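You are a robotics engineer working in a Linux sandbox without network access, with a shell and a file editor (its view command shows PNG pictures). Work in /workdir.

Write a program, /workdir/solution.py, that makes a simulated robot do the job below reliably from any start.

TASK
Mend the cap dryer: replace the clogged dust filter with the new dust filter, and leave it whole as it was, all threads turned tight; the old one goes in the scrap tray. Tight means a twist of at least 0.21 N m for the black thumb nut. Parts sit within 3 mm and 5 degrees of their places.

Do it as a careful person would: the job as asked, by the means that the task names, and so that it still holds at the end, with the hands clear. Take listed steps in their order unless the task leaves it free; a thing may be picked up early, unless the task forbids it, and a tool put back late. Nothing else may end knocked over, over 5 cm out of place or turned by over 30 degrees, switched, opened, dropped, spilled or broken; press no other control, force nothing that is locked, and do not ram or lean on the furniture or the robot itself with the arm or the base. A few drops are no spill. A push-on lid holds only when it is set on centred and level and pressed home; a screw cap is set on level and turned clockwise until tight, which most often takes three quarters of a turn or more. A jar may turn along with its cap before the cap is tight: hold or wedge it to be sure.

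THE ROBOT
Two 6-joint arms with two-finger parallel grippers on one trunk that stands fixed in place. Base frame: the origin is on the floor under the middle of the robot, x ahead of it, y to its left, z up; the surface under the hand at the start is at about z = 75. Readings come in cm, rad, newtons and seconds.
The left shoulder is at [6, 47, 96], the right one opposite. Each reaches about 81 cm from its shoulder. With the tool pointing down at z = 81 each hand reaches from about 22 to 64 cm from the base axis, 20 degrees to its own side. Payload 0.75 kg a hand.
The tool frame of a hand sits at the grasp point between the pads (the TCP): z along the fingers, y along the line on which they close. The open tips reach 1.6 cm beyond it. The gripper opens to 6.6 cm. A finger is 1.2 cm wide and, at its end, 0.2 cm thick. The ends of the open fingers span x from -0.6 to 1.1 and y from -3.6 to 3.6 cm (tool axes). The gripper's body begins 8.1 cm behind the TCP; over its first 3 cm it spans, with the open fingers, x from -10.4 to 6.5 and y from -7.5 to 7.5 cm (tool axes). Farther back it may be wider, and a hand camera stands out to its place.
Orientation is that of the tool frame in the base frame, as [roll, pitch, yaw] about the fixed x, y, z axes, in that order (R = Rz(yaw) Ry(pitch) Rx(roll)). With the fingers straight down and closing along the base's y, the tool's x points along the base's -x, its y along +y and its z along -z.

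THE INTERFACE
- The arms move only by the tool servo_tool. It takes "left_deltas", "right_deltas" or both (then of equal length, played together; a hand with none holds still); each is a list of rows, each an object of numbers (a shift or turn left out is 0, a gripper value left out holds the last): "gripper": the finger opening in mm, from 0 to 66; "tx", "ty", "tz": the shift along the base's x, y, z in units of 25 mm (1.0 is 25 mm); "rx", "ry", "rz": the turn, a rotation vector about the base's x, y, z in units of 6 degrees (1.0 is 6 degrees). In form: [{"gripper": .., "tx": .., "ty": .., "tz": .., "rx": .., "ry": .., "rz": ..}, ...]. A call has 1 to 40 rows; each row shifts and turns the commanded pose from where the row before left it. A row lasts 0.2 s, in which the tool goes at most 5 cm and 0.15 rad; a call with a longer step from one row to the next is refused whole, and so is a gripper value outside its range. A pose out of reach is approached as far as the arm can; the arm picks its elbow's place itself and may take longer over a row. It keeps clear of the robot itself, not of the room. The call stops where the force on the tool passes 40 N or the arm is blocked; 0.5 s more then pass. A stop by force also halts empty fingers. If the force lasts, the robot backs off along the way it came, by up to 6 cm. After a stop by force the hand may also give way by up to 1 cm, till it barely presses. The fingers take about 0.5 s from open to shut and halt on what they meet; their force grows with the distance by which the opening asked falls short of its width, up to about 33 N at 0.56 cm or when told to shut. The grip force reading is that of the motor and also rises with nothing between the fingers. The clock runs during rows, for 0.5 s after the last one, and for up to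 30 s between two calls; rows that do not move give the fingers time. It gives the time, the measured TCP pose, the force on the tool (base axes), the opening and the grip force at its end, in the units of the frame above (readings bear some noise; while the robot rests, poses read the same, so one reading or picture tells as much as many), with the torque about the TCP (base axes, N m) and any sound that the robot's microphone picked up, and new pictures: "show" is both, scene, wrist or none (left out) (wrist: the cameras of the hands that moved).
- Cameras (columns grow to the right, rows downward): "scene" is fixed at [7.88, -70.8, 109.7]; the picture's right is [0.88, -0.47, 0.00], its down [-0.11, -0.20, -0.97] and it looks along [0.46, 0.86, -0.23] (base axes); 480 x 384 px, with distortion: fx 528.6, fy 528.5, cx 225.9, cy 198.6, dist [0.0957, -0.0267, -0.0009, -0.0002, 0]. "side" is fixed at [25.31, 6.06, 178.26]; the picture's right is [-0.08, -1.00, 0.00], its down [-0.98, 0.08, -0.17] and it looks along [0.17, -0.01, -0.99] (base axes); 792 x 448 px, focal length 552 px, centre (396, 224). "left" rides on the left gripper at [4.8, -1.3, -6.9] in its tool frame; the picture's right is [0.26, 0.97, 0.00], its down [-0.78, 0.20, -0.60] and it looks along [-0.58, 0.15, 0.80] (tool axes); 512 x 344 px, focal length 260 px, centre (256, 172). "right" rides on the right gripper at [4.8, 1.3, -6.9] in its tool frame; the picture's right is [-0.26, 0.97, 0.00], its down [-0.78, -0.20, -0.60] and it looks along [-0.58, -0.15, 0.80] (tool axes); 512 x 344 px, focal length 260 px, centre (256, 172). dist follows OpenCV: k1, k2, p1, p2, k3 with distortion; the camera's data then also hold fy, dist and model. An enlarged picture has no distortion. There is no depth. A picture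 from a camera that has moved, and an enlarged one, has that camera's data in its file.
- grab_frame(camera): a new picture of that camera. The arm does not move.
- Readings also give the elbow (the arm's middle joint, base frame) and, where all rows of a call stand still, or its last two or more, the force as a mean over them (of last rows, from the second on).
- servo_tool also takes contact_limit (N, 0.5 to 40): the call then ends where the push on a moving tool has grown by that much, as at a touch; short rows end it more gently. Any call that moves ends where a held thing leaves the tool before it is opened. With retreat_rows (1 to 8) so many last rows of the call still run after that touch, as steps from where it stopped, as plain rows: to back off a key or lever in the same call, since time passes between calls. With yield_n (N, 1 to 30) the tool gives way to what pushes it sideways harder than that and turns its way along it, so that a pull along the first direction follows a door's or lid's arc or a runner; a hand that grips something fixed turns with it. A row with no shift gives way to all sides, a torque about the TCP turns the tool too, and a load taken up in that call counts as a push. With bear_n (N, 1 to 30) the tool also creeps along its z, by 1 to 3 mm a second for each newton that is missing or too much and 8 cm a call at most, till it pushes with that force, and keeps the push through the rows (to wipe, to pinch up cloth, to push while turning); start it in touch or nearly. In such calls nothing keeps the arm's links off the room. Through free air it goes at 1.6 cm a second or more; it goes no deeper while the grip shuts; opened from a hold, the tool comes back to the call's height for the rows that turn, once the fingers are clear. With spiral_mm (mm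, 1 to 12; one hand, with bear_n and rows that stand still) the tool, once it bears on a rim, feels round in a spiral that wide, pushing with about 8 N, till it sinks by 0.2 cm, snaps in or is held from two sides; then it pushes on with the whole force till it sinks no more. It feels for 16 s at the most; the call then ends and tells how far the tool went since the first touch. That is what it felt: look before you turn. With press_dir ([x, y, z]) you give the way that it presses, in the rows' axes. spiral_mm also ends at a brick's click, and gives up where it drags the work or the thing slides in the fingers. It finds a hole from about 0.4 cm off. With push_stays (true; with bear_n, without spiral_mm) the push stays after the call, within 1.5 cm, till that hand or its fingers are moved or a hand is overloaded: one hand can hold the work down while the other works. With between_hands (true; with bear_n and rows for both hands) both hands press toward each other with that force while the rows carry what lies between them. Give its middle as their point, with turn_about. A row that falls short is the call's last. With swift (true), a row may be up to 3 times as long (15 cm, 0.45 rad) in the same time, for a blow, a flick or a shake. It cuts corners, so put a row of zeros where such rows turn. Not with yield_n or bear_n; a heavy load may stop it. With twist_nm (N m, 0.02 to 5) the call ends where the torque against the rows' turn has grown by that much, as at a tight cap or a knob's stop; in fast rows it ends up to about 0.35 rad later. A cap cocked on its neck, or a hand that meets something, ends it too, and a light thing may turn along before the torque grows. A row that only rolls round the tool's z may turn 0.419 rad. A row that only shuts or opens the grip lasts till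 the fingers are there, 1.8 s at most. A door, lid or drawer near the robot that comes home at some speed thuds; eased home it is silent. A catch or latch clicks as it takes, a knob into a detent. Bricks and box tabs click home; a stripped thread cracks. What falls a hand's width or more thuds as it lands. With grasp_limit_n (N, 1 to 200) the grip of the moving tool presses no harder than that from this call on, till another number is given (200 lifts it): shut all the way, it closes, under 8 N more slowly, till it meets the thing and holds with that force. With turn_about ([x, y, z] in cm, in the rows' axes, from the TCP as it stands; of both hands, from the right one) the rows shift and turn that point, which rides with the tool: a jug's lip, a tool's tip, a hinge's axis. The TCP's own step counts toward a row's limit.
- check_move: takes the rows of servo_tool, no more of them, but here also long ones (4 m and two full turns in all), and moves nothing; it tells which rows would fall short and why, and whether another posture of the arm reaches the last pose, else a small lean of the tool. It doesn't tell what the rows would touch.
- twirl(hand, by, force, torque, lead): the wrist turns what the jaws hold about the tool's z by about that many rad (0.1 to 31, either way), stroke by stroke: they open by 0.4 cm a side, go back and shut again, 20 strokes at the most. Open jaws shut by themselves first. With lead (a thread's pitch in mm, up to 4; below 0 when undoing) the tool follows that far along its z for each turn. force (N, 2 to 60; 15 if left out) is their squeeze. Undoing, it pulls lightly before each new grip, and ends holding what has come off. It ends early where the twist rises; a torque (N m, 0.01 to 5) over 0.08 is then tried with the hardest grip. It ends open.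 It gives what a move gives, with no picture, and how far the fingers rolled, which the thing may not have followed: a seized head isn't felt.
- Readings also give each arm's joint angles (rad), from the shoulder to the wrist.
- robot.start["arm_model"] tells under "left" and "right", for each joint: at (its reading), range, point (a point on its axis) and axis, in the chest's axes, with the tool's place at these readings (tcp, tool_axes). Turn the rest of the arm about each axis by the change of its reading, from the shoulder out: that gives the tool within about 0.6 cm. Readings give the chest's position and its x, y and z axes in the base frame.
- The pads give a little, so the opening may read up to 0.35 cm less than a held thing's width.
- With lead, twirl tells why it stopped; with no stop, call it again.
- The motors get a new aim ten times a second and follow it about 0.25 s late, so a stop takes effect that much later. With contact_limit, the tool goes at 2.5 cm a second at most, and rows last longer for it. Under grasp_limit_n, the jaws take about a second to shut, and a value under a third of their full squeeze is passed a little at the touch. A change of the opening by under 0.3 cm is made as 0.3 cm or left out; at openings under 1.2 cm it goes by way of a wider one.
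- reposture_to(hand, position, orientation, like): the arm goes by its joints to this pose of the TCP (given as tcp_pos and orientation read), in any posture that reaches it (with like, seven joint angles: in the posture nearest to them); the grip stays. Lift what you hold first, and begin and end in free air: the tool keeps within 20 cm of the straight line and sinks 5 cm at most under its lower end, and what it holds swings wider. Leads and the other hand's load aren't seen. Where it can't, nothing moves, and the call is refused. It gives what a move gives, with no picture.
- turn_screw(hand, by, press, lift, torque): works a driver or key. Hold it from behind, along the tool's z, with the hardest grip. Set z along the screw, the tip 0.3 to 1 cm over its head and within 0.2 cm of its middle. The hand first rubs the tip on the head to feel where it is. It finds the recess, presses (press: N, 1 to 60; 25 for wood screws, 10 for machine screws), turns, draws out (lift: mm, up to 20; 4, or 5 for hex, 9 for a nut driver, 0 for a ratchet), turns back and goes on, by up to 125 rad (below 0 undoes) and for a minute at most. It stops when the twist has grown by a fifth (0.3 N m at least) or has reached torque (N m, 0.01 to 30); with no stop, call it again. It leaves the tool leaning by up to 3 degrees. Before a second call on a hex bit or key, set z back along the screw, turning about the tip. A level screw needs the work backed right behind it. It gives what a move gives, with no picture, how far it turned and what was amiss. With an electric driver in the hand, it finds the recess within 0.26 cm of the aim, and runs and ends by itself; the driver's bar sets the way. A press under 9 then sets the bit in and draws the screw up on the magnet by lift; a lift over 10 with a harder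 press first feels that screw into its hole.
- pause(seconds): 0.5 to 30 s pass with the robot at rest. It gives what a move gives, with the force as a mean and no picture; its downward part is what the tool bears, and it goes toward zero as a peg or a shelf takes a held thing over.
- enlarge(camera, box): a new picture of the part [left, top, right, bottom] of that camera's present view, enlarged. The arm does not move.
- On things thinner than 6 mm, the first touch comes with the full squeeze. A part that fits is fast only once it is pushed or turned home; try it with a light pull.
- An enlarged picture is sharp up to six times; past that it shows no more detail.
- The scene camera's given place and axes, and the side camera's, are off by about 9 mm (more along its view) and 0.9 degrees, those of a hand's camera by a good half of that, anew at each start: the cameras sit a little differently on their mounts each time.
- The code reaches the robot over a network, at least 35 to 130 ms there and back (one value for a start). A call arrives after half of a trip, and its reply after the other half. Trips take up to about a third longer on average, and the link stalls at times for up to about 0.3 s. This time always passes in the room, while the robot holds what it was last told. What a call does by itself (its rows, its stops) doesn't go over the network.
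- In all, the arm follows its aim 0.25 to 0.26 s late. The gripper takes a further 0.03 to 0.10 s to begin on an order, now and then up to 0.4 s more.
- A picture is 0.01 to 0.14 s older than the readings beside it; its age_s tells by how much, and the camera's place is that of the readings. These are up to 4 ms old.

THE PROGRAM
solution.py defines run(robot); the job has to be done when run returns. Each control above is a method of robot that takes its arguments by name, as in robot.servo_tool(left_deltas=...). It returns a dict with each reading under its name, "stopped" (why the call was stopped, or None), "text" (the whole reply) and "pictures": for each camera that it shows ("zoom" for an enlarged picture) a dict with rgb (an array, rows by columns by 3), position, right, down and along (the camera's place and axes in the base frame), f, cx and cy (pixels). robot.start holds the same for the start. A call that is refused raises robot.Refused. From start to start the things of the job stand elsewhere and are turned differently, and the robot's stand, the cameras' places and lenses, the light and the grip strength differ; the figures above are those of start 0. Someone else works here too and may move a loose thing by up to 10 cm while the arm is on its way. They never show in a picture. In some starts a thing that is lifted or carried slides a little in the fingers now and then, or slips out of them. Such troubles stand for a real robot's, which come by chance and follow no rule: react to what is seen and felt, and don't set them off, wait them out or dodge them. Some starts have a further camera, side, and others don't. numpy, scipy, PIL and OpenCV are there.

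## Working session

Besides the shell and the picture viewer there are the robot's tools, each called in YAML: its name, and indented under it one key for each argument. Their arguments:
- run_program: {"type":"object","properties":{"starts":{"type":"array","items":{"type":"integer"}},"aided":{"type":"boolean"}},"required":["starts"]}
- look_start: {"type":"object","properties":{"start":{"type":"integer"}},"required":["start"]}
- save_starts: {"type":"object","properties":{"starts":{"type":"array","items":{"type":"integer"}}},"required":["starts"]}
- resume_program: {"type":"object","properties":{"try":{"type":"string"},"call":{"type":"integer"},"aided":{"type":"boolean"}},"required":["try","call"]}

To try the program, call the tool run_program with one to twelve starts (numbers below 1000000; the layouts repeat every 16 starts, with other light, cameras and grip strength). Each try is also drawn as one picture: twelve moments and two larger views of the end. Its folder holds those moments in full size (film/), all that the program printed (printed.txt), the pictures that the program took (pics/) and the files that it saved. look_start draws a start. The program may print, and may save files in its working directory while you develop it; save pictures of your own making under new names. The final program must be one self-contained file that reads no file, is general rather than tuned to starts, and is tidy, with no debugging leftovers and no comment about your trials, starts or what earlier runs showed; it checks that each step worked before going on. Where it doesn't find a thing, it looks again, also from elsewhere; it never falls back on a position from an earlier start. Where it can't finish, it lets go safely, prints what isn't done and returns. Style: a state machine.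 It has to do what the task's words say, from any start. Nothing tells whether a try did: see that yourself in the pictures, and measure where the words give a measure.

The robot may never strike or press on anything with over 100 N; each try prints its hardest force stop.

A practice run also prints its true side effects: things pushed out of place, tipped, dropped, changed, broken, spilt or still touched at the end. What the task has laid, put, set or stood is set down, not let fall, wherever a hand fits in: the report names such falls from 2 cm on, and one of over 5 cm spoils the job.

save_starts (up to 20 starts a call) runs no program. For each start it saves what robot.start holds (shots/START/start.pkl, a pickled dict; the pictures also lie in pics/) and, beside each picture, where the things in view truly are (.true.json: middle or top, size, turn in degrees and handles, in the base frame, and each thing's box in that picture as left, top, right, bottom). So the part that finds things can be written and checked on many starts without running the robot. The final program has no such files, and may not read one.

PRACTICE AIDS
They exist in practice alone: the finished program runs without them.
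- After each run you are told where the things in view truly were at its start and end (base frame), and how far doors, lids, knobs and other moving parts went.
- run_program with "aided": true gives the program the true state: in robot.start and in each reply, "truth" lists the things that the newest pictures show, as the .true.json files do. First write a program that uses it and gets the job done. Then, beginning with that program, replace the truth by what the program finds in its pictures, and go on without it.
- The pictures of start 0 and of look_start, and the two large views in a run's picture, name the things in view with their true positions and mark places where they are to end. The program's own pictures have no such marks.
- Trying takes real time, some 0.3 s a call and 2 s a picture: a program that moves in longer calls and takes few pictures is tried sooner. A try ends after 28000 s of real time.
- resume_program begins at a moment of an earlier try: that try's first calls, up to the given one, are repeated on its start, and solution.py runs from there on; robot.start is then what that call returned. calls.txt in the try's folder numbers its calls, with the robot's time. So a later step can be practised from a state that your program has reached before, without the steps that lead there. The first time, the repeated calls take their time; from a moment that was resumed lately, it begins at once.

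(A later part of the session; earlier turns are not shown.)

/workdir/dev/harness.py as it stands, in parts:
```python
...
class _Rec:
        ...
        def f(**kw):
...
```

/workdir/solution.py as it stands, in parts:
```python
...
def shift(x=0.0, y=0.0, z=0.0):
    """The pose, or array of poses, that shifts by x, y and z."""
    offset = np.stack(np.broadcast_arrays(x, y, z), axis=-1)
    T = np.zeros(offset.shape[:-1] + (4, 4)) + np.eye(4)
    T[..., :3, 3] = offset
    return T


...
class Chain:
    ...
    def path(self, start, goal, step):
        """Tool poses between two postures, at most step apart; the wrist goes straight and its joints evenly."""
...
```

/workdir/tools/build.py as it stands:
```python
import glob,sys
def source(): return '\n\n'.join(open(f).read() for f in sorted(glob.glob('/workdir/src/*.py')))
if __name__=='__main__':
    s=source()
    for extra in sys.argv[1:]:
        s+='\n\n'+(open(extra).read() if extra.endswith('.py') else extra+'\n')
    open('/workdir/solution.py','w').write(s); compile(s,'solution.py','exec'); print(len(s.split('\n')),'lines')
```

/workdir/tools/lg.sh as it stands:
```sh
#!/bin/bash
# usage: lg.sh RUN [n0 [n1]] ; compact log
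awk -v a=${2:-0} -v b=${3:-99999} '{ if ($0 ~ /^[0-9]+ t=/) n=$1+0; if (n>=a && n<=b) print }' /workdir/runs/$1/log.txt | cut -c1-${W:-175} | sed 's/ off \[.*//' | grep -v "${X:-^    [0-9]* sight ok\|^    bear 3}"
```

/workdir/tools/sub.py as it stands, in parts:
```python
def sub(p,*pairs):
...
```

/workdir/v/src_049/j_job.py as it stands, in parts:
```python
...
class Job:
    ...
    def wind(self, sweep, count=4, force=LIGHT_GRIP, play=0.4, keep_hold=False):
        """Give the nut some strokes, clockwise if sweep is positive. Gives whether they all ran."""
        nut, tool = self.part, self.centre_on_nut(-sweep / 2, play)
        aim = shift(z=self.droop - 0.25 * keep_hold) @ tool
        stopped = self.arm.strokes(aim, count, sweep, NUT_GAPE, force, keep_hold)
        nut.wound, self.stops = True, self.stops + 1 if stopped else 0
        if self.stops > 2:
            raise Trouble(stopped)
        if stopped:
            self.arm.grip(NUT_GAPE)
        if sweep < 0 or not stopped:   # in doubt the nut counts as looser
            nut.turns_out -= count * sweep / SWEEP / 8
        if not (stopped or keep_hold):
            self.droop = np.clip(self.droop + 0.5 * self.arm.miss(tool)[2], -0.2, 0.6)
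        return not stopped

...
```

```bash
cd /workdir && python3 - <<'EOF'
import sys; sys.path.insert(0,'tools')
from sub import sub
sub('src/j_job.py',("        aim = shift(z=self.droop - 0.25 * keep_hold) @ tool\n",
"        aim = shift(z=0.5 * self.droop - 0.3 if keep_hold else self.droop) @ tool   # to lift, it is gripped low\n"))
EOF
python3 tools/lint.py; python3 tools/build.py; cp -r src v/src_051; sed -n 1,60p solution.py
```

```text
lines 2237 long []
unused []
local unused hides {'grow', 'eye'}
undefined set()
['print("Stopped, because %s. Not done: %s." % (self.last_trouble, "; ".join(left)))', 'print("The new dust filter is in, the dryer is whole with both nuts tight, and the old filter is in the tray.")']
2238 lines
"""Mend the cap dryer: strip it, scrap the clogged dust filter, fit the new one and build it up again.

Lengths are in cm and angles in rad. Everything is found by fitting models of the parts to the edges in the
hand cameras' pictures; the same pictures correct the arms' joint readings. The job runs as a state machine.
"""
import enum
import math

import cv2
import numpy as np
from numpy.linalg import inv
from scipy.spatial.transform import Rotation


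class Trouble(Exception):
    """A step can't go on as it is."""


# ---------------------------------------------------------------- poses

UP = np.array([0.0, 0.0, 1.0])
STILL = np.zeros(6)


def shift(x=0.0, y=0.0, z=0.0):
    """The pose, or array of poses, that shifts by x, y and z."""
    offset = np.stack(np.broadcast_arrays(x, y, z), axis=-1)
    T = np.zeros(offset.shape[:-1] + (4, 4)) + np.eye(4)
    T[..., :3, 3] = offset
    return T


def spin(axis, angle):
    """The pose, or array of poses, that turns about the axis "x", "y" or "z"."""
    k = "xyz".index(axis)
    i, j = (k + 1) % 3, (k + 2) % 3
    T = np.zeros(np.shape(angle) + (4, 4)) + np.eye(4)
    T[..., i, i] = T[..., j, j] = np.cos(angle)
    T[..., j, i], T[..., i, j] = np.sin(angle), -np.sin(angle)
    return T


def pose(position, rotation):
    T = shift(*position)
    T[:3, :3] = rotation
    return T


def upright(x, y, z, yaw=0.0):
    return shift(x, y, z) @ spin("z", yaw)


def apply(T, points):
    points = np.asarray(points, float)
    if points.ndim == 1:
        return T[..., :3, :3] @ points + T[..., :3, 3]
    return points @ np.swapaxes(T[..., :3, :3], -1, -2) + T[..., None, :3, 3]


def nudged(T, twist):
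```

run_program:
  starts: [220,221,222,223,224,225,226,227,228,229,230,234]
  aided: false

```text
start 220: the program ran to its end; ended at 2071 s after 1103 calls; force stops 0; side effects: none; picture: runs/051_start220/film.png
truly, at the start (base frame, cm): dryer base middle [36.1, 13.5, 81.5], turned -128.0 degrees; dust filter middle [33.2, 35.3, 77.0], turned -88.0 degrees; air hood middle [36.1, 13.5, 88.0], turned -128.0 degrees; dome cage middle [36.1, 13.5, 93.1], turned -128.0 degrees; black thumb nut middle [41.1, 20.0, 82.5], turned -128.0 degrees; black thumb nut middle [31.1, 7.0, 82.5], turned -128.0 degrees; dryer scrap top [46.5, -12.5, 76.2], turned -90.0 degrees; scrap tray middle [46.5, -12.5, 77.0], turned -90.0 degrees; cap dryer board middle [36.5, 12.0, 75.4], turned -90.0 degrees; cap brush middle [45.9, -32.8, 76.6], turned -62.0 degrees; cap dryer leaflet middle [71.6, 13.0, 88.3], turned -92.0 degrees; box lid middle [51.3, 60.8, 85.0], turned -88.0 degrees
truly, at the end (base frame, cm): dryer base middle [36.8, 13.8, 81.5], turned -126.0 degrees; dust filter middle [36.8, 13.8, 82.5], turned -37.0 degrees; air hood middle [36.7, 13.7, 88.0], turned -126.0 degrees; dome cage middle [36.7, 13.7, 93.1], turned -126.0 degrees; black thumb nut middle [41.7, 20.4, 82.5], turned 92.0 degrees; black thumb nut middle [31.9, 7.2, 82.5], turned -62.0 degrees; clogged dust filter middle [47.2, -12.3, 77.4], turned -176.0 degrees; dryer scrap top [47.1, -12.7, 76.2], turned -90.0 degrees; cap brush middle [45.9, -32.8, 76.6], turned -62.0 degrees; lint roller roll middle [47.2, -50.7, 77.6], turned to 0.0 degrees (shut 0.0, open 360.0); box lid middle [51.3, 60.8, 85.0], turned -88.0 degrees; lint roller middle [46.5, -55.8, 77.6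], turned 82.0 degrees; baseball cap middle [54.4, 60.4, 82.4], its own corners [[41.5, 68.4, 78.8], [41.5, 54.1, 77.7], [62.3, 53.0, 81.0], [62.0, 66.6, 83.2]], 71% lying open; baseball cap middle [52.2, 61.4, 79.9], its own corners [[37.3, 68.0, 76.5], [38.3, 53.0, 76.3], [59.3, 53.8, 76.5], [65.0, 70.7, 81.2]], 68% lying open; storage box middle [51.3, 60.8, 80.0], turned -88.0 degrees
truly, parts that move: lint roller roll turns from 0 (shut) to 360 (open) degrees: 0 at the start, 0 to 0 on the way, 0 at the end
The new dust filter is in, the dryer is whole with both nuts tight, and the old filter is in the tray.

start 221: the program ran to its end; ended at 1878 s after 1059 calls; force stops 0; side effects: none; picture: runs/051_start221/film.png
truly, at the start (base frame, cm): dryer base middle [42.2, 27.9, 81.5], turned -61.0 degrees; dust filter middle [27.1, 30.6, 77.0], turned -89.0 degrees; air hood middle [42.2, 27.9, 88.0], turned -61.0 degrees; dome cage middle [42.2, 27.9, 93.1], turned -61.0 degrees; black thumb nut middle [38.2, 35.0, 82.5], turned -61.0 degrees; black thumb nut middle [46.2, 20.7, 82.5], turned -61.0 degrees; dryer scrap top [45.0, -6.3, 76.2], turned -20.0 degrees; cap dryer board middle [37.4, 10.7, 75.4], turned -89.0 degrees; box lid middle [51.3, 60.8, 85.0], turned -88.0 degrees; scrap tray middle [45.0, -6.3, 77.0], turned -20.0 degrees; baseball cap middle [54.4, 60.4, 82.4], its own corners [[41.5, 68.4, 78.8], [41.5, 54.1, 77.7], [62.3, 53.0, 81.0], [62.0, 66.6, 83.2]], 71% lying open; baseball cap middle [52.2, 61.4, 79.9], its own corners [[37.3, 68.0, 76.5], [38.3, 53.0, 76.3], [59.3, 53.8, 76.5], [65.0, 70.7, 81.2]], 68% lying open; baseball cap middle [51.9, 61.4, 79.6], its own corners [[38.3, 68.6, 75.6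], [38.9, 53.2, 75.6], [59.7, 55.3, 76.4], [59.8, 68.9, 76.6]], 70% lying open; storage box middle [51.3, 60.8, 80.0], turned -88.0 degrees
truly, at the end (base frame, cm): dryer base middle [41.1, 29.4, 81.5], turned -65.0 degrees; dust filter middle [41.1, 29.5, 82.5], turned 22.0 degrees; air hood middle [41.1, 29.6, 88.0], turned -65.0 degrees; dome cage middle [41.1, 29.5, 93.1], turned -65.0 degrees; black thumb nut middle [37.7, 36.9, 82.5], turned -130.0 degrees; black thumb nut middle [44.6, 22.0, 82.5], turned -29.0 degrees; clogged dust filter middle [45.1, -5.5, 77.4], turned 158.0 degrees; dryer scrap top [45.0, -6.1, 76.2], turned -20.0 degrees; box lid middle [51.3, 60.8, 85.0], turned -88.0 degrees; lint roller roll middle [47.2, -50.7, 77.6], turned to 0.0 degrees (shut 0.0, open 360.0); cap brush middle [45.9, -32.8, 76.6], turned -62.0 degrees; baseball cap middle [54.4, 60.4, 82.4], its own corners [[41.5, 68.4, 78.8], [41.5, 54.1, 77.7], [62.3, 53.0, 81.0], [62.0, 66.6, 83.2]], 71% lying open; lint roller middle [46.5, -55.8, 77.6], turned 82.0 degrees; baseball cap middle [52.2, 61.4, 79.9], its own corners [[37.3, 68.0, 76.5], [38.3, 53.0, 76.3], [59.3, 53.8, 76.5], [65.0, 70.7, 81.2]], 68% lying open; baseball cap middle [51.9, 61.4, 79.6], its own corners [[38.3, 68.6, 75.6], [38.9, 53.2, 75.6], [59.7, 55.3, 76.4], [59.8, 68.9, 76.6]], 70% lying open; storage box middle [51.3, 60.8, 80.0], turned -88.0 degrees
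truly, parts that move: lint roller roll turns from 0 (shut) to 360 (open) degrees: 0 at the start, 0 to 0 on the way, 0 at the end
The new dust filter is in, the dryer is whole with both nuts tight, and the old filter is in the tray.

start 222: the program ran to its end; ended at 2099 s after 1157 calls; force stops 0; side effects: none; picture: runs/051_start222/film.png
truly, at the start (base frame, cm): dryer base middle [29.0, 3.3, 81.5], turned -86.0 degrees; dust filter middle [33.0, 20.8, 77.0], turned -94.0 degrees; air hood middle [29.0, 3.3, 88.0], turned -86.0 degrees; dome cage middle [29.0, 3.3, 93.1], turned -86.0 degrees; black thumb nut middle [28.4, 11.5, 82.5], turned -86.0 degrees; black thumb nut middle [29.6, -4.8, 82.5], turned -86.0 degrees; dryer scrap top [40.6, -16.9, 76.2], turned 161.0 degrees; scrap tray middle [40.6, -16.9, 77.0], turned 161.0 degrees; cap dryer board middle [36.0, 0.2, 75.4], turned -90.0 degrees; box lid middle [51.3, 50.8, 85.0], turned -88.0 degrees; cap dryer leaflet middle [68.0, -1.8, 88.3], turned -96.0 degrees; baseball cap middle [54.4, 50.5, 82.4], its own corners [[41.5, 58.4, 78.8], [41.5, 44.1, 77.7], [62.3, 43.0, 81.0], [62.0, 56.6, 83.2]], 71% lying open; baseball cap middle [52.2, 51.4, 79.9], its own corners [[37.3, 58.0, 76.5], [38.3, 43.0, 76.3], [59.3, 43.8, 76.5], [65.0, 60.7, 81.2]], 68% lying open; baseball cap middle [51.9, 51.4, 79.6], its own corners [[38.3, 58.6, 75.6], [38.9, 43.2, 75.6], [59.7, 45.3, 76.4], [59.8, 58.9, 76.6]], 70% lying open; storage box middle [51.3, 50.8, 80.0], turned -88.0 degrees; cap brush middle [45.9, -42.8, 76.6], turned -62.0 degrees
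truly, at the end (base frame, cm): dryer base middle [29.1, 3.6, 81.5], turned -85.0 degrees; dust filter middle [29.0, 3.6, 82.5], turned 2.0 degrees; air hood middle [28.9, 3.5, 88.0], turned -85.0 degrees; dome cage middle [28.9, 3.7, 93.1], turned -85.0 degrees; black thumb nut middle [28.3, 11.8, 82.5], turned -133.0 degrees; black thumb nut middle [29.8, -4.6, 82.5], turned -105.0 degrees; clogged dust filter middle [39.9, -16.9, 77.4], turned 157.0 degrees; dryer scrap top [40.6, -16.9, 76.2], turned 161.0 degrees; box lid middle [51.3, 50.8, 85.0], turned -88.0 degrees; baseball cap middle [54.4, 50.5, 82.4], its own corners [[41.5, 58.4, 78.8], [41.5, 44.1, 77.7], [62.3, 43.0, 81.0], [62.0, 56.6, 83.2]], 71% lying open; cap brush middle [45.9, -42.8, 76.6], turned -62.0 degrees; baseball cap middle [52.2, 51.4, 79.9], its own corners [[37.3, 58.0, 76.5], [38.3, 43.0, 76.3], [59.3, 43.8, 76.5], [65.0, 60.7, 81.2]], 68% lying open; baseball cap middle [51.9, 51.4, 79.6], its own corners [[38.3, 58.6, 75.6], [38.9, 43.2, 75.6], [59.7, 45.3, 76.4], [59.8, 58.9, 76.6]], 70% lying open; storage box middle [51.3, 50.8, 80.0], turned -88.0 degrees; lint roller roll middle [47.2, -60.7, 77.6], turned to 0.0 degrees (shut 0.0, open 360.0); scrap tray middle [40.6, -16.9, 77.0], turned 161.0 degrees
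truly, parts that move: lint roller roll turns from 0 (shut) to 360 (open) degrees: 0 at the start, 0 to 0 on the way, 0 at the end
The new dust filter is in, the dryer is whole with both nuts tight, and the old filter is in the tray.

start 223: the program ran to its end; ended at 2068 s after 1119 calls; force stops 0; side effects: none; picture: runs/051_start223/film.png
truly, at the start (base frame, cm): dryer base middle [31.3, 5.1, 81.5], turned -101.0 degrees; dust filter middle [34.8, 32.2, 77.0], turned 87.0 degrees; air hood middle [31.3, 5.1, 88.0], turned -101.0 degrees; dome cage middle [31.3, 5.1, 93.1], turned -101.0 degrees; black thumb nut middle [32.9, 13.1, 82.5], turned -101.0 degrees; black thumb nut middle [29.7, -3.0, 82.5], turned -101.0 degrees; dryer scrap top [47.8, -17.4, 76.2], turned -91.0 degrees; cap dryer board middle [38.2, 7.3, 75.4], turned -91.0 degrees; scrap tray middle [47.8, -17.4, 77.0], turned -91.0 degrees; cap dryer leaflet middle [70.8, 16.3, 88.3], turned -85.0 degrees; box lid middle [51.3, 55.8, 85.0], turned -88.0 degrees; baseball cap middle [54.4, 55.5, 82.4], its own corners [[41.5, 63.4, 78.8], [41.5, 49.1, 77.7], [62.3, 48.0, 81.0], [62.0, 61.6, 83.2]], 71% lying open; cap brush middle [45.9, -37.8, 76.6], turned -62.0 degrees; baseball cap middle [52.2, 56.4, 79.9], its own corners [[37.3, 63.0, 76.5], [38.3, 48.0, 76.3], [59.3, 48.8, 76.5], [65.0, 65.7, 81.2]], 68% lying open; storage box middle [51.3, 55.8, 80.0], turned -88.0 degrees
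truly, at the end (base frame, cm): dryer base middle [31.4, 4.7, 81.5], turned -100.0 degrees; dust filter middle [31.4, 4.6, 82.5], turned 166.0 degrees; air hood middle [31.3, 4.6, 88.0], turned -100.0 degrees; dome cage middle [31.2, 4.6, 93.1], turned -101.0 degrees; black thumb nut middle [32.9, 12.7, 82.5], turned -78.0 degrees; black thumb nut middle [29.9, -3.4, 82.5], turned -146.0 degrees; clogged dust filter middle [47.5, -17.1, 77.4], turned -165.0 degrees; dryer scrap top [47.9, -17.4, 76.2], turned -91.0 degrees; box lid middle [51.3, 55.8, 85.0], turned -88.0 degrees; cap brush middle [45.9, -37.8, 76.6], turned -62.0 degrees; baseball cap middle [54.4, 55.5, 82.4], its own corners [[41.5, 63.4, 78.8], [41.5, 49.1, 77.7], [62.3, 48.0, 81.0], [62.0, 61.6, 83.2]], 71% lying open; lint roller roll middle [47.2, -55.7, 77.6], turned to 0.0 degrees (shut 0.0, open 360.0); baseball cap middle [52.2, 56.4, 79.9], its own corners [[37.3, 63.0, 76.5], [38.3, 48.0, 76.3], [59.3, 48.8, 76.5], [65.0, 65.7, 81.2]], 68% lying open; baseball cap middle [51.9, 56.4, 79.6], its own corners [[38.3, 63.6, 75.6], [38.9, 48.2, 75.6], [59.7, 50.3, 76.4], [59.8, 63.9, 76.6]], 70% lying open; storage box middle [51.3, 55.8, 80.0], turned -88.0 degrees; lint roller middle [46.5, -60.8, 77.6], turned 82.0 degrees
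truly, parts that move: lint roller roll turns from 0 (shut) to 360 (open) degrees: 0 at the start, 0 to 0 on the way, 0 at the end
The new dust filter is in, the dryer is whole with both nuts tight, and the old filter is in the tray.

start 224: the program ran to its end; ended at 2009 s after 1204 calls; force stops 0; side effects: none; picture: runs/051_start224/film.png
truly, at the start (base frame, cm): dryer base middle [44.8, 5.8, 81.5], turned -51.0 degrees; dust filter middle [35.2, 32.6, 77.0], turned 12.0 degrees; air hood middle [44.8, 5.8, 88.0], turned -51.0 degrees; dome cage middle [44.8, 5.8, 93.1], turned -51.0 degrees; black thumb nut middle [39.6, 12.2, 82.5], turned -51.0 degrees; black thumb nut middle [50.0, -0.5, 82.5], turned -51.0 degrees; dryer scrap top [55.1, -19.8, 76.2], turned -90.0 degrees; cap dryer board middle [45.0, 4.7, 75.4], turned -90.0 degrees; scrap tray middle [55.1, -19.8, 77.0], turned -90.0 degrees
truly, at the end (base frame, cm): dryer base middle [45.5, 4.8, 81.5], turned -57.0 degrees; dust filter middle [45.5, 4.8, 82.5], turned 134.0 degrees; air hood middle [45.6, 4.8, 88.0], turned -57.0 degrees; dome cage middle [45.6, 4.8, 93.1], turned -58.0 degrees; black thumb nut middle [41.1, 11.7, 82.5], turned 6.0 degrees; black thumb nut middle [49.9, -2.1, 82.5], turned -104.0 degrees; clogged dust filter middle [55.7, -19.5, 77.4], turned -104.0 degrees; dryer scrap top [55.7, -19.4, 76.2], turned -89.0 degrees; box lid middle [61.3, 55.8, 85.0], turned -88.0 degrees
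truly, parts that move: lint roller roll turns from 0 (shut) to 360 (open) degrees: 0 at the start, 0 to 0 on the way, 0 at the end
The new dust filter is in, the dryer is whole with both nuts tight, and the old filter is in the tray.

start 225: the program ran to its end; ended at 2037 s after 1125 calls; force stops 0; side effects: none; picture: runs/051_start225/film.png
truly, at the start (base frame, cm): dryer base middle [45.5, 12.4, 81.5], turned -84.0 degrees; dust filter middle [31.6, 27.0, 77.0], turned -139.0 degrees; air hood middle [45.5, 12.4, 88.0], turned -84.0 degrees; dome cage middle [45.5, 12.4, 93.1], turned -84.0 degrees; black thumb nut middle [44.7, 20.6, 82.5], turned -84.0 degrees; black thumb nut middle [46.3, 4.3, 82.5], turned -84.0 degrees; dryer scrap top [50.3, -24.3, 76.2], turned -90.0 degrees; cap dryer board middle [40.1, 0.1, 75.4], turned -90.0 degrees; scrap tray middle [50.3, -24.3, 77.0], turned -90.0 degrees; cap dryer leaflet middle [73.0, -7.7, 88.3], turned -85.0 degrees
truly, at the end (base frame, cm): dryer base middle [44.5, 13.6, 81.5], turned -84.0 degrees; dust filter middle [44.6, 13.7, 82.5], turned -44.0 degrees; air hood middle [44.6, 13.5, 88.0], turned -84.0 degrees; dome cage middle [44.7, 13.7, 93.1], turned -84.0 degrees; black thumb nut middle [43.7, 21.8, 82.5], turned -54.0 degrees; black thumb nut middle [45.4, 5.5, 82.5], turned 77.0 degrees; clogged dust filter middle [50.8, -24.6, 77.4], turned -69.0 degrees; dryer scrap top [50.6, -24.2, 76.2], turned -90.0 degrees; box lid middle [56.3, 50.8, 85.0], turned -88.0 degrees; baseball cap middle [59.4, 50.5, 82.4], its own corners [[46.5, 58.4, 78.8], [46.5, 44.1, 77.7], [67.3, 43.0, 81.0], [67.0, 56.6, 83.2]], 71% lying open; cap brush middle [50.9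, -42.8, 76.6], turned -62.0 degrees; baseball cap middle [57.2, 51.4, 79.9], its own corners [[42.3, 58.0, 76.5], [43.3, 43.0, 76.3], [64.3, 43.8, 76.5], [70.0, 60.7, 81.2]], 68% lying open; baseball cap middle [56.9, 51.4, 79.6], its own corners [[43.3, 58.6, 75.6], [43.9, 43.2, 75.6], [64.7, 45.3, 76.4], [64.8, 58.9, 76.6]], 70% lying open; storage box middle [56.3, 50.8, 80.0], turned -88.0 degrees
truly, parts that move: lint roller roll turns from 0 (shut) to 360 (open) degrees: 0 at the start, 0 to 0 on the way, 0 at the end
The new dust filter is in, the dryer is whole with both nuts tight, and the old filter is in the tray.

start 226: the program ran to its end; ended at 2463 s after 1500 calls; force stops 0; side effects: none; picture: runs/051_start226/film.png
truly, at the start (base frame, cm): dryer base middle [48.3, 7.7, 81.5], turned -88.0 degrees; dust filter middle [34.9, 30.7, 77.0], turned 142.0 degrees; air hood middle [48.3, 7.7, 88.0], turned -88.0 degrees; dome cage middle [48.3, 7.7, 93.1], turned -88.0 degrees; black thumb nut middle [48.0, 15.9, 82.5], turned -88.0 degrees; black thumb nut middle [48.6, -0.5, 82.5], turned -88.0 degrees; dryer scrap top [51.2, -14.7, 76.2], turned -91.0 degrees; scrap tray middle [51.2, -14.7, 77.0], turned -91.0 degrees; cap dryer board middle [41.5, 9.9, 75.4], turned -91.0 degrees; cap brush middle [50.9, -32.8, 76.6], turned -62.0 degrees; cap dryer leaflet middle [73.5, 21.7, 88.3], turned -87.0 degrees
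truly, at the end (base frame, cm): dryer base middle [48.8, 7.9, 81.5], turned -87.0 degrees; dust filter middle [48.8, 7.9, 82.5], turned -126.0 degrees; air hood middle [48.9, 7.8, 88.0], turned -87.0 degrees; dome cage middle [48.9, 7.9, 93.1], turned -87.0 degrees; black thumb nut middle [48.4, 16.1, 82.5], turned 99.0 degrees; black thumb nut middle [49.3, -0.3, 82.5], turned -55.0 degrees; clogged dust filter middle [51.4, -15.2, 77.4], turned -177.0 degrees; dryer scrap top [51.7, -13.9, 76.2], turned -90.0 degrees; lint roller roll middle [52.2, -50.7, 77.6], turned to 0.0 degrees (shut 0.0, open 360.0); cap brush middle [50.9, -32.8, 76.6], turned -62.0 degrees; box lid middle [56.3, 60.8, 85.0], turned -88.0 degrees; lint roller middle [51.5, -55.8, 77.6], turned 82.0 degrees; baseball cap middle [59.4, 60.5, 82.4], its own corners [[46.5, 68.4, 78.8], [46.5, 54.1, 77.7], [67.3, 53.0, 81.0], [67.0, 66.6, 83.2]], 71% lying open
truly, parts that move: lint roller roll turns from 0 (shut) to 360 (open) degrees: 0 at the start, 0 to 0 on the way, 0 at the end
The new dust filter is in, the dryer is whole with both nuts tight, and the old filter is in the tray.

start 227: the program ran to its end; ended at 1923 s after 1060 calls; force stops 0; side effects: none; picture: runs/051_start227/film.png
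truly, at the start (base frame, cm): dryer base middle [36.7, -8.9, 81.5], turned -98.0 degrees; dust filter middle [36.0, 21.9, 77.0], turned 78.0 degrees; air hood middle [36.7, -8.9, 88.0], turned -98.0 degrees; dome cage middle [36.7, -8.9, 93.1], turned -98.0 degrees; black thumb nut middle [37.8, -0.8, 82.5], turned -98.0 degrees; black thumb nut middle [35.5, -17.0, 82.5], turned -98.0 degrees; dryer scrap top [53.5, -27.2, 76.2], turned -89.0 degrees; cap dryer board middle [43.1, -2.8, 75.4], turned -89.0 degrees; scrap tray middle [53.5, -27.2, 77.0], turned -89.0 degrees; cap brush middle [50.9, -47.8, 76.6], turned -62.0 degrees; cap dryer leaflet middle [76.0, 1.5, 88.3], turned -84.0 degrees
truly, at the end (base frame, cm): dryer base middle [36.6, -10.0, 81.5], turned -94.0 degrees; dust filter middle [36.6, -10.1, 82.5], turned 166.0 degrees; charcoal filter middle [36.6, -10.1, 84.8], turned -95.0 degrees; filter guard middle [36.7, -10.0, 86.6], turned -95.0 degrees; air hood middle [36.6, -10.2, 88.0], turned -94.0 degrees; dome cage middle [36.6, -10.2, 93.1], turned -95.0 degrees; black thumb nut middle [37.2, -1.9, 82.5], turned -134.0 degrees; black thumb nut middle [36.0, -18.2, 82.5], turned -89.0 degrees; clogged dust filter middle [53.4, -27.3, 77.4], turned 30.0 degrees; dryer scrap top [53.7, -27.0, 76.2], turned -89.0 degrees; box lid middle [56.3, 45.8, 85.0], turned -88.0 degrees; baseball cap middle [59.4, 45.5, 82.4], its own corners [[46.5, 53.4, 78.8], [46.5, 39.1, 77.7], [67.3, 38.0, 81.0], [67.0, 51.6, 83.2]], 71% lying open; baseball cap middle [57.2, 46.4, 79.9], its own corners [[42.3, 53.0, 76.5], [43.3, 38.0, 76.3], [64.3, 38.8, 76.5], [70.0, 55.7, 81.2]], 68% lying open; baseball cap middle [56.9, 46.4, 79.6], its own corners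 [[43.3, 53.6, 75.6], [43.9, 38.2, 75.6], [64.7, 40.3, 76.4], [64.8, 53.9, 76.6]], 70% lying open; cap brush middle [50.9, -47.8, 76.6], turned -62.0 degrees; storage box middle [56.3, 45.8, 80.0], turned -88.0 degrees
truly, parts that move: lint roller roll turns from 0 (shut) to 360 (open) degrees: 0 at the start, 0 to 0 on the way, 0 at the end
The new dust filter is in, the dryer is whole with both nuts tight, and the old filter is in the tray.

start 228: the program ran to its end; ended at 1901 s after 1032 calls; force stops 0; side effects: none; picture: runs/051_start228/film.png
truly, at the start (base frame, cm): dryer base middle [34.0, 10.4, 81.5], turned -103.0 degrees; dust filter middle [29.4, 32.5, 77.0], turned 156.0 degrees; air hood middle [34.0, 10.4, 88.0], turned -103.0 degrees; dome cage middle [34.0, 10.4, 93.1], turned -103.0 degrees; black thumb nut middle [35.9, 18.4, 82.5], turned -103.0 degrees; black thumb nut middle [32.2, 2.4, 82.5], turned -103.0 degrees; dryer scrap top [46.4, -11.9, 76.2], turned -90.0 degrees; box lid middle [51.3, 60.8, 85.0], turned -88.0 degrees; baseball cap middle [54.4, 60.5, 82.4], its own corners [[41.5, 68.4, 78.8], [41.5, 54.1, 77.7], [62.3, 53.0, 81.0], [62.0, 66.6, 83.2]], 71% lying open; cap dryer board middle [36.6, 12.7, 75.4], turned -90.0 degrees; scrap tray middle [46.4, -11.9, 77.0], turned -90.0 degrees; baseball cap middle [52.2, 61.4, 79.9], its own corners [[37.3, 68.0, 76.5], [38.3, 53.0, 76.3], [59.3, 53.8, 76.5], [65.0, 70.7, 81.2]], 68% lying open; storage box middle [51.3, 60.8, 80.0], turned -88.0 degrees; cap dryer leaflet middle [70.8, 7.0, 88.3], turned -91.0 degrees
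truly, at the end (base frame, cm): dryer base middle [33.7, 11.6, 81.5], turned -106.0 degrees; dust filter middle [33.7, 11.5, 82.5], turned -129.0 degrees; air hood middle [33.8, 11.5, 88.0], turned -106.0 degrees; dome cage middle [33.8, 11.4, 93.1], turned -105.0 degrees; black thumb nut middle [35.9, 19.4, 82.5], turned -162.0 degrees; black thumb nut middle [31.4, 3.7, 82.5], turned 140.0 degrees; clogged dust filter middle [46.7, -11.4, 77.4], turned 149.0 degrees; dryer scrap top [46.5, -12.0, 76.2], turned -90.0 degrees; box lid middle [51.3, 60.8, 85.0], turned -88.0 degrees; lint roller roll middle [47.2, -50.7, 77.6], turned to 0.0 degrees (shut 0.0, open 360.0); cap brush middle [45.9, -32.8, 76.6], turned -62.0 degrees; lint roller middle [46.5, -55.8, 77.6], turned 82.0 degrees; baseball cap middle [54.4, 60.5, 82.4], its own corners [[41.5, 68.4, 78.8], [41.5, 54.1, 77.7], [62.3, 53.0, 81.0], [62.0, 66.6, 83.2]], 71% lying open; baseball cap middle [52.2, 61.4, 79.9], its own corners [[37.3, 68.0, 76.5], [38.3, 53.0, 76.3], [59.3, 53.8, 76.5], [65.0, 70.7, 81.2]], 68% lying open; baseball cap middle [51.9, 61.4, 79.6], its own corners [[38.3, 68.6, 75.6], [38.9, 53.2, 75.6], [59.7, 55.3, 76.4], [59.8, 68.9, 76.6]], 70% lying open; storage box middle [51.3, 60.8, 80.0], turned -88.0 degrees
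truly, parts that move: lint roller roll turns from 0 (shut) to 360 (open) degrees: 0 at the start, 0 to 0 on the way, 0 at the end
The new dust filter is in, the dryer is whole with both nuts tight, and the old filter is in the tray.

start 229: the program ran to its end; ended at 2188 s after 1226 calls; force stops 0; side effects: none; picture: runs/051_start229/film.png
truly, at the start (base frame, cm): dryer base middle [39.2, 5.8, 81.5], turned -134.0 degrees; dust filter middle [36.9, 36.1, 77.0], turned -165.0 degrees; air hood middle [39.2, 5.8, 88.0], turned -134.0 degrees; dome cage middle [39.2, 5.8, 93.1], turned -134.0 degrees; black thumb nut middle [45.0, 11.6, 82.5], turned -134.0 degrees; black thumb nut middle [33.5, -0.1, 82.5], turned -134.0 degrees; dryer scrap top [49.7, -13.3, 76.2], turned -90.0 degrees; scrap tray middle [49.7, -13.3, 77.0], turned -90.0 degrees; cap dryer board middle [39.8, 11.2, 75.4], turned -90.0 degrees; cap brush middle [50.9, -32.8, 76.6], turned -62.0 degrees
truly, at the end (base frame, cm): dryer base middle [38.5, 7.0, 81.5], turned -128.0 degrees; dust filter middle [38.6, 7.0, 82.5], turned -112.0 degrees; air hood middle [38.4, 7.0, 88.0], turned -128.0 degrees; dome cage middle [38.5, 7.0, 93.1], turned -128.0 degrees; black thumb nut middle [43.6, 13.5, 82.5], turned 145.0 degrees; black thumb nut middle [33.4, 0.6, 82.5], turned 126.0 degrees; clogged dust filter middle [50.4, -13.5, 77.4], turned 135.0 degrees; dryer scrap top [50.4, -13.6, 76.2], turned -90.0 degrees; lint roller roll middle [52.2, -50.7, 77.6], turned to 0.0 degrees (shut 0.0, open 360.0); cap brush middle [50.9, -32.8, 76.6], turned -62.0 degrees; box lid middle [56.3, 60.8, 85.0], turned -88.0 degrees; lint roller middle [51.5, -55.8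, 77.6], turned 82.0 degrees; baseball cap middle [59.4, 60.5, 82.4], its own corners [[46.5, 68.4, 78.8], [46.5, 54.1, 77.7], [67.3, 53.0, 81.0], [67.0, 66.6, 83.2]], 71% lying open
truly, parts that move: lint roller roll turns from 0 (shut) to 360 (open) degrees: 0 at the start, 0 to 0 on the way, 0 at the end
The new dust filter is in, the dryer is whole with both nuts tight, and the old filter is in the tray.

start 230: the program ran to its end; ended at 2337 s after 1471 calls; force stops 0; side effects: none; picture: runs/051_start230/film.png
truly, at the start (base frame, cm): dryer base middle [49.4, 9.4, 81.5], turned -95.0 degrees; dust filter middle [42.6, 28.6, 77.0], turned 171.0 degrees; air hood middle [49.4, 9.4, 88.0], turned -95.0 degrees; dome cage middle [49.4, 9.4, 93.1], turned -95.0 degrees; black thumb nut middle [50.0, 17.5, 82.5], turned -95.0 degrees; black thumb nut middle [48.7, 1.2, 82.5], turned -95.0 degrees; dryer scrap top [50.9, -20.0, 76.2], turned -91.0 degrees; cap dryer board middle [41.4, 4.7, 75.4], turned -91.0 degrees; scrap tray middle [50.9, -20.0, 77.0], turned -91.0 degrees
truly, at the end (base frame, cm): dryer base middle [49.0, 7.2, 81.5], turned -96.0 degrees; dust filter middle [49.0, 7.1, 82.5], turned -105.0 degrees; air hood middle [49.0, 7.1, 88.0], turned -95.0 degrees; dome cage middle [48.9, 7.1, 93.1], turned -96.0 degrees; black thumb nut middle [49.9, 15.3, 82.5], turned -26.0 degrees; black thumb nut middle [48.1, -1.0, 82.5], turned -157.0 degrees; clogged dust filter middle [51.3, -20.0, 77.4], turned 166.0 degrees; dryer scrap top [51.4, -19.8, 76.2], turned -91.0 degrees; box lid middle [56.3, 50.8, 85.0], turned -88.0 degrees; baseball cap middle [59.4, 50.5, 82.4], its own corners [[46.5, 58.4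, 78.8], [46.5, 44.1, 77.7], [67.3, 43.0, 81.0], [67.0, 56.6, 83.2]], 71% lying open; cap brush middle [50.9, -42.8, 76.6], turned -62.0 degrees; baseball cap middle [57.2, 51.4, 79.9], its own corners [[42.3, 58.0, 76.5], [43.3, 43.0, 76.3], [64.3, 43.8, 76.5], [70.0, 60.7, 81.2]], 68% lying open; storage box middle [56.3, 50.8, 80.0], turned -88.0 degrees
truly, parts that move: lint roller roll turns from 0 (shut) to 360 (open) degrees: 0 at the start, 0 to 0 on the way, 0 at the end
The new dust filter is in, the dryer is whole with both nuts tight, and the old filter is in the tray.

start 234: the program ran to its end; ended at 2044 s after 1177 calls; force stops 0; side effects: none; picture: runs/051_start234/film.png
truly, at the start (base frame, cm): dryer base middle [43.3, 1.7, 81.5], turned -44.0 degrees; dust filter middle [37.1, 26.8, 77.0], turned -113.0 degrees; air hood middle [43.3, 1.7, 88.0], turned -44.0 degrees; dome cage middle [43.3, 1.7, 93.1], turned -44.0 degrees; black thumb nut middle [37.3, 7.4, 82.5], turned -44.0 degrees; black thumb nut middle [49.2, -3.9, 82.5], turned -44.0 degrees; dryer scrap top [54.2, -18.9, 76.2], turned -91.0 degrees; cap dryer board middle [44.5, 5.7, 75.4], turned -91.0 degrees; scrap tray middle [54.2, -18.9, 77.0], turned -91.0 degrees; cap dryer leaflet middle [78.3, 10.7, 88.3], turned -100.0 degrees
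truly, at the end (base frame, cm): dryer base middle [43.5, 0.5, 81.5], turned -46.0 degrees; dust filter middle [43.6, 0.5, 82.5], turned 21.0 degrees; air hood middle [43.7, 0.5, 88.0], turned -46.0 degrees; dome cage middle [43.7, 0.5, 93.1], turned -46.0 degrees; black thumb nut middle [37.8, 6.5, 82.5], turned -146.0 degrees; black thumb nut middle [49.2, -5.4, 82.5], turned -98.0 degrees; clogged dust filter middle [54.5, -19.0, 77.4], turned -135.0 degrees; dryer scrap top [54.8, -18.8, 76.2], turned -90.0 degrees; box lid middle [61.3, 55.8, 85.0], turned -88.0 degrees
truly, parts that move: lint roller roll turns from 0 (shut) to 360 (open) degrees: 0 at the start, 0 to 0 on the way, 0 at the end
The new dust filter is in, the dryer is whole with both nuts tight, and the old filter is in the tray.
```

```bash
cd /workdir && ls runs/051_start220/film | head -20 && python3 -c "
import cv2,glob
print([ (f[-20:],cv2.imread(f).shape) for f in sorted(glob.glob('runs/051_start220/film/*.png'))[-3:]], cv2.imread('runs/051_start220/film.png').shape)"
```

```text
00_0s.png
01_64s.png
02_114s.png
03_202s.png
04_330s.png
05_514s.png
06_711s.png
07_926s.png
08_1148s.png
09_1418s.png
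10_1746s.png
11_2071s.png
[('20/film/09_1418s.png', (400, 640, 3)), ('20/film/10_1746s.png', (400, 640, 3)), ('20/film/11_2071s.png', (400, 640, 3))] (1000, 1280, 3)
```

View /workdir/runs/051_start234/film.png

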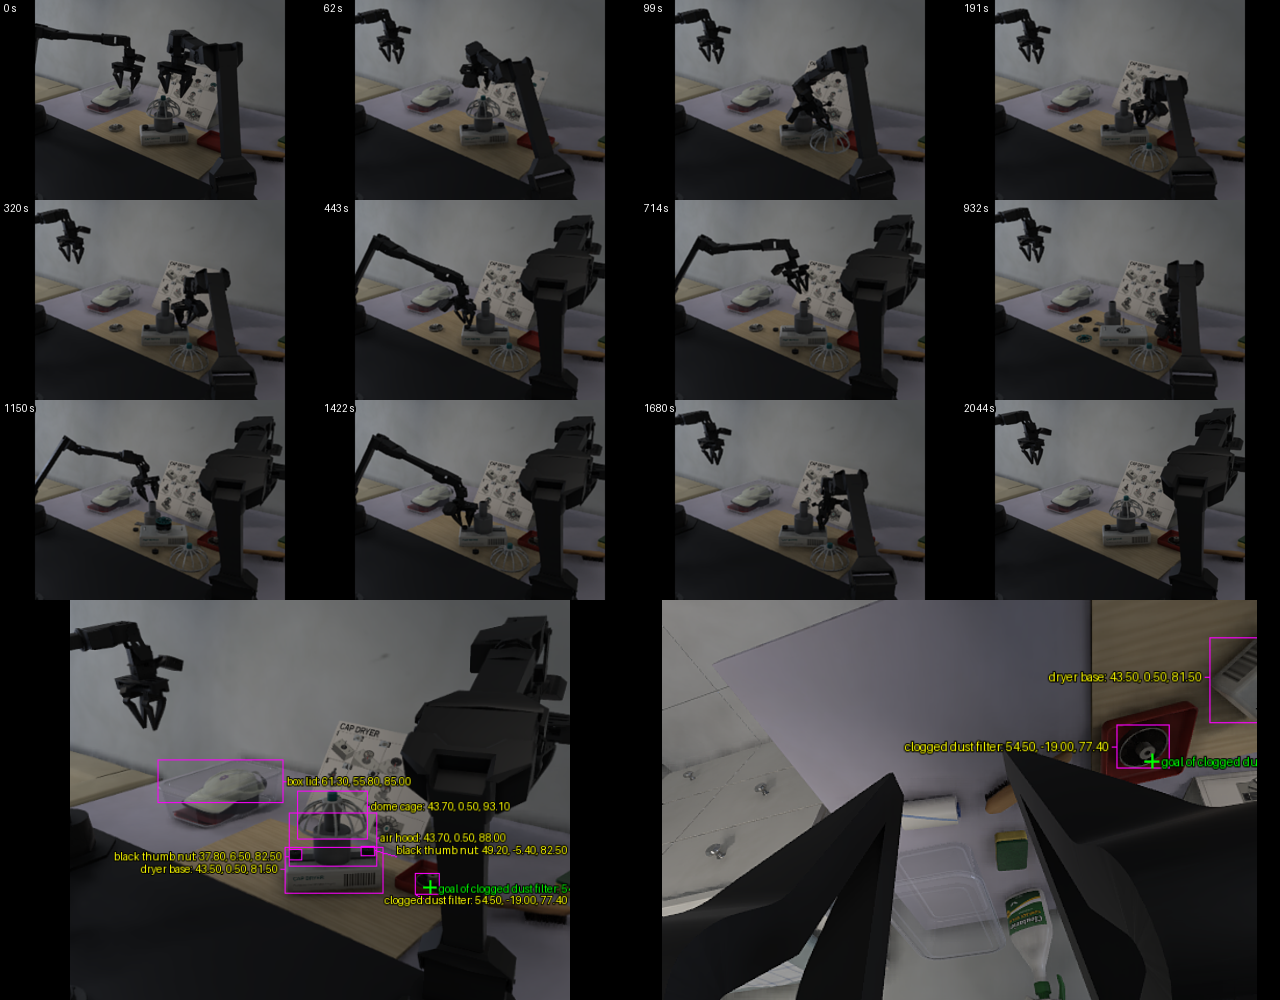

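```bash
cd /workdir && for r in runs/050_*; do echo -n "$r: "; grep "wrench\|TIGHTEN" $r/log.txt | awk '/TIGHTEN/{printf " | "} /wrench/{printf "%.2f ", $3}'; echo; done; echo; W=150 tools/lg.sh 050_start214 955 1000 | head -40; echo; W=150 tools/lg.sh 050_start209 495 530 | head -30; echo; W=150 tools/lg.sh 050_start219 145 185 | head -30
```

```text
runs/050_start197:  | 0.07 0.05 0.05 0.02 0.05 0.32 0.31  | 0.40 0.39 
runs/050_start199:  | 0.10 0.37 0.37  | 0.15 0.40 0.41 
runs/050_start205:  | 0.16 0.35 0.41  | 0.17 0.39 0.36 
runs/050_start206:  | 0.28 0.38 0.39  | 0.39 0.36 
runs/050_start208:  | 0.11 0.18 0.36 0.37  | 0.07 0.12 0.25 0.36 0.40 
runs/050_start209: 
runs/050_start210:  | 0.16 0.39 0.45  | 0.06 0.07 0.31 0.37 
runs/050_start211:  | 0.05 0.23 0.40 0.43  | 0.32 0.34 
runs/050_start214:  | 0.15 0.37 0.43  | 0.09 0.08 0.10 0.20 0.34 0.32 
runs/050_start217:  | 0.06 0.34 0.37  | 0.16 0.14 0.31 0.50 
runs/050_start218:  | 0.31 0.46 
runs/050_start219:  | 0.05 0.27 0.33 0.36  | 0.03 0.36 0.37 

956 t=1472 real=1432 CHOOSE filter guard 
956 t=1472 real=1432 CHOOSE air hood 
956 t=1472 real=1432 LOOK_ROUND air hood 
956 t=1472 real=1432 PLAN air hood 
956 t=1472 real=1434 APPROACH air hood left -> DRYER lean 10
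    961 find_loose 0.92/124 [ 0.02 -0.14  0.04] [-0.8 -0.5  0.1] at [29.53 32.57 75.84] tilt 0.9 0.6s
    964 find_loose 0.90/152 [-0.04  0.04  0.06] [-0.8 -0.4 -0.1] at [29.49 32.6  75.86] tilt 0.9 0.5s
964 t=1489 real=1444 GRASP air hood 
    969 find_loose 0.78/185 [0.02 0.07 0.08] [-0.6 -0.5  0. ] at [29.51 32.67 75.88] tilt 0.8 0.5s
973 t=1500 real=1451 LIFT air hood 
    977 inspect_hold 0.77/178 [-0.07 -0.1   0.  ] [-0.4 -0.2  0.1] at [29.7  32.43 78.61] tilt 1.7 0.4s
977 t=1503 real=1454 CARRY air hood 
977 t=1503 real=1454 PEEK air hood 
    ! call 978 stopped in row 6 (left hand): the held thing left the tool; the commanded pose is now the measured one []
978 t=1506 real=1456 RECOVER air hood !!!!!! stopped in row 6 (left hand): the held thing left the tool; the commanded pose is now the measured one
980 t=1510 real=1457 SEARCH air hood 
    983 sight FAILED 0.00/0 tool rel [0. 0. 0.] [0. 0. 0.] dryer [47.92 10.52 75.95] 73.0
    983 find_loose 0.89/236 [ 0.25 -0.11  0.05] [-0.7 -0.7  0.1] at [31.73 19.32 75.85] tilt 1.0 0.3s
    983 find_loose 0.78/130 [ 0.52 -0.35  0.05] [-0.4 -0.6 -1.7] at [30.38 32.31 75.85] tilt 0.8 1.3s
983 t=1513 real=1466 CHOOSE air hood 
983 t=1513 real=1466 LOOK_ROUND air hood 
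983 t=1513 real=1466 PLAN air hood 
983 t=1513 real=1469 APPROACH air hood left -> DRYER lean 10
    986 find_loose 0.91/125 [-0.24 -0.06  0.05] [-0.8 -0.5 -0.1] at [30.14 32.25 75.85] tilt 0.9 0.6s
    989 find_loose 0.92/155 [-0.04  0.03  0.06] [-0.8 -0.5 -0.1] at [30.11 32.27 75.86] tilt 0.9 0.4s
989 t=1524 real=1474 GRASP air hood 
    994 find_loose 0.78/185 [-0.03  0.1   0.09] [-0.7 -0.4  0.2] at [30.08 32.37 75.89] tilt 0.8 0.4s
995 t=1532 real=1480 LIFT air hood 
    999 inspect_hold 0.80/186 [-0.07 -0.06  0.05] [-0.2 -0.2  0.4] at [29.98 32.37 78.38] tilt 0.9 0.2s
999 t=1535 real=1483 CARRY air hood 
999 t=1535 real=1483 PEEK air hood 
    1004 inspect_hold 0.76/175 [-0.08  0.03  0.01] [ 0.1  0.3 -0.5] at [40.89 10.56 90.19] tilt 0.7 0.3s
    1009 inspect_hold 0.67/154 [-0.01 -0.   -0.  ] [-0.  0.  0.] at [47.94 17.32 89.95] tilt 0.2 0.3s

495 t=915 real=880 RELEASE clogged dust filter 
    500 find_loose 0.98/242 [-0.04 -0.03 -0.04] [0.  0.4 0. ] at [ 50.85 -23.88  76.43] tilt 0.4 0.3s
500 t=919 real=883 CHOOSE clogged dust filter 
500 t=919 real=883 CHOOSE new dust filter 
500 t=919 real=883 LOOK_ROUND new dust filter 
    504 find_loose 0.88/167 [0.11 0.16 0.05] [ 0.3  0.  -0. ] at [28.89 -8.18 75.85] tilt 0.3 0.3s
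    504 find_loose 0.83/245 [ 0.16  0.1  -0.11] [-0.1 -0.1 -0. ] at [30.79  4.63 75.69] tilt 0.2 0.3s
504 t=925 real=888 PLAN new dust filter 
505 t=930 real=890 APPROACH new dust filter left -> DRYER lean 0
    509 find_loose 0.93/179 [ 0.58 -0.35  0.16] [0.4 0.6 0. ] at [32.62 26.76 75.96] tilt 0.7 0.3s
    512 find_loose 0.93/197 [ 0.05 -0.02  0.15] [0.4 0.5 0. ] at [32.68 26.74 75.95] tilt 0.7 0.3s
512 t=939 real=895 GRASP new dust filter 
    516 find_loose 0.95/208 [ 0.01 -0.01  0.16] [0.3 0.6 0. ] at [32.68 26.73 75.96] tilt 0.7 0.3s
518 t=944 real=899 LIFT new dust filter 
    522 inspect_hold 0.97/190 [-0.09 -0.03  0.06] [0.2 0.2 0. ] at [32.5 26.8 78.4] tilt 1.0 0.2s
522 t=947 real=902 CARRY new dust filter 
522 t=947 real=902 PEEK new dust filter 
    ! call 526 stopped in row 1 (left hand): the held thing left the tool; the commanded pose is now the measured one []
527 t=955 real=909 RECOVER new dust filter !!!!!! the new dust filter isn't in the fingers
529 t=958 real=912 SEARCH new dust filter 
    532 find_loose 0.47/7 [-1.25  1.2   0.01] [  0.1  -0.1 -50.3] at [27.64 -6.98 75.81] tilt 0.1 0.2s
    532 find_loose 0.53/10 [-6.18  3.92  0.08] [  0.2  -0.2 -82.4] at [22.71 -4.26 75.88] tilt 0.3 1.2s
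    532 find_loose 0.78/248 [-0.28 -0.12 -0.02] [-0.1 -0.   0.6] at [30.51  4.51 75.78] tilt 0.1 0.3s
    532 <genexpr> 0.26/37 [-0.44  0.11 -0.01] [0.3 0.2 0. ] at [45.61 12.74 81.42] tilt 0.3 0.1s
    532 <genexpr> 0.23/33 [-0.42  0.11 -0.05] [0.3 0.4 0. ] at [45.64 12.74 82.88] tilt 0.5 0.2s
    532 find_loose 0.00/0 [0. 0. 0.] [0. 0. 0.] at [46.   12.38 75.8 ] tilt 0.0 0.1s
    532 find_loose 0.35/47 [-10.83  -4.02   0.02] [ 0.1 -0.3 -0. ] at [35.18  8.37 81.32] tilt 0.3 0.3s
    535 find_loose 0.89/39 [ 0.01 -0.21  0.  ] [ 0.2 -0.1  0.5] at [28.9  -8.39 75.8 ] tilt 0.2 0.2s
    535 find_loose 0.89/39 [ 0.01 -0.21  0.  ] [ 0.2 -0.1  0.5] at [28.9  -8.39 75.8 ] tilt 0.2 1.1s
    535 find_loose 0.75/243 [ 0.04 -0.08 -0.03] [0.3 0.2 0.2] at [30.54  4.43 75.77] tilt 0.3 0.3s

146 t=314 real=368 DRAW_OFF first thumb nut 
    wind [-0.8  1. ] {'play': 0.3, 'keep_hold': True} out 5.94 rise 0.54 nut-axis [-0.61  0.28  1.01] [-0.01 -0.11 -0.07] droop 0.59 t 321 
    ! call 154 stopped in row 3 (left hand): the held thing left the tool; the commanded pose is now the measured one []
154 t=324 real=377 RECOVER first thumb nut !!!!!! stopped in row 3 (left hand): the held thing left the tool; the commanded pose is now the measured o
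156 t=326 real=378 SEARCH first thumb nut 
    161 find_loose 0.76/290 [-0.07 -0.21 -0.17] [-0.6 -0.1  0.4] at [35.08  2.81 75.63] tilt 0.6 0.4s
    161 <genexpr> 0.87/46 [ 0.01  0.   -0.04] [-0.5 -0.5 -0. ] at [48.1   7.87 82.25] tilt 0.7 0.1s
    161 <genexpr> 0.52/29 [-0.2   0.19 -0.5 ] [-0.1  0.3  0. ] at [47.89  8.05 83.3 ] tilt 0.3 0.1s
161 t=333 real=387 CHOOSE first thumb nut 
161 t=333 real=387 UNSCREW first thumb nut 
    strokes left lean 8
169 t=350 real=401 DRAW_OFF first thumb nut 
    wind [-0.8  1. ] {'play': 0.3, 'keep_hold': True} out 6.06 rise 0.54 nut-axis [-0.11 -0.09  0.29] [ 0.17 -0.07  0.07] droop 0.20 t 360 
    183 hangs False rise 0.97 ['0.78/83 d=-0.12', '0.85/89 d=0.08', '0.74/81 d=-0.17'] Fz -2.6
    186 hangs False rise 2.32 ['0.75/88 d=-0.12', '0.81/91 d=0.06', '0.37/38 d=1.09'] Fz -4.4
    190 inspect_hold 0.97/68 [-0.04  0.04  0.02] [-0.7 -0.7 -0.1] at [48.07  7.7  84.94] tilt 0.8 0.1s
```

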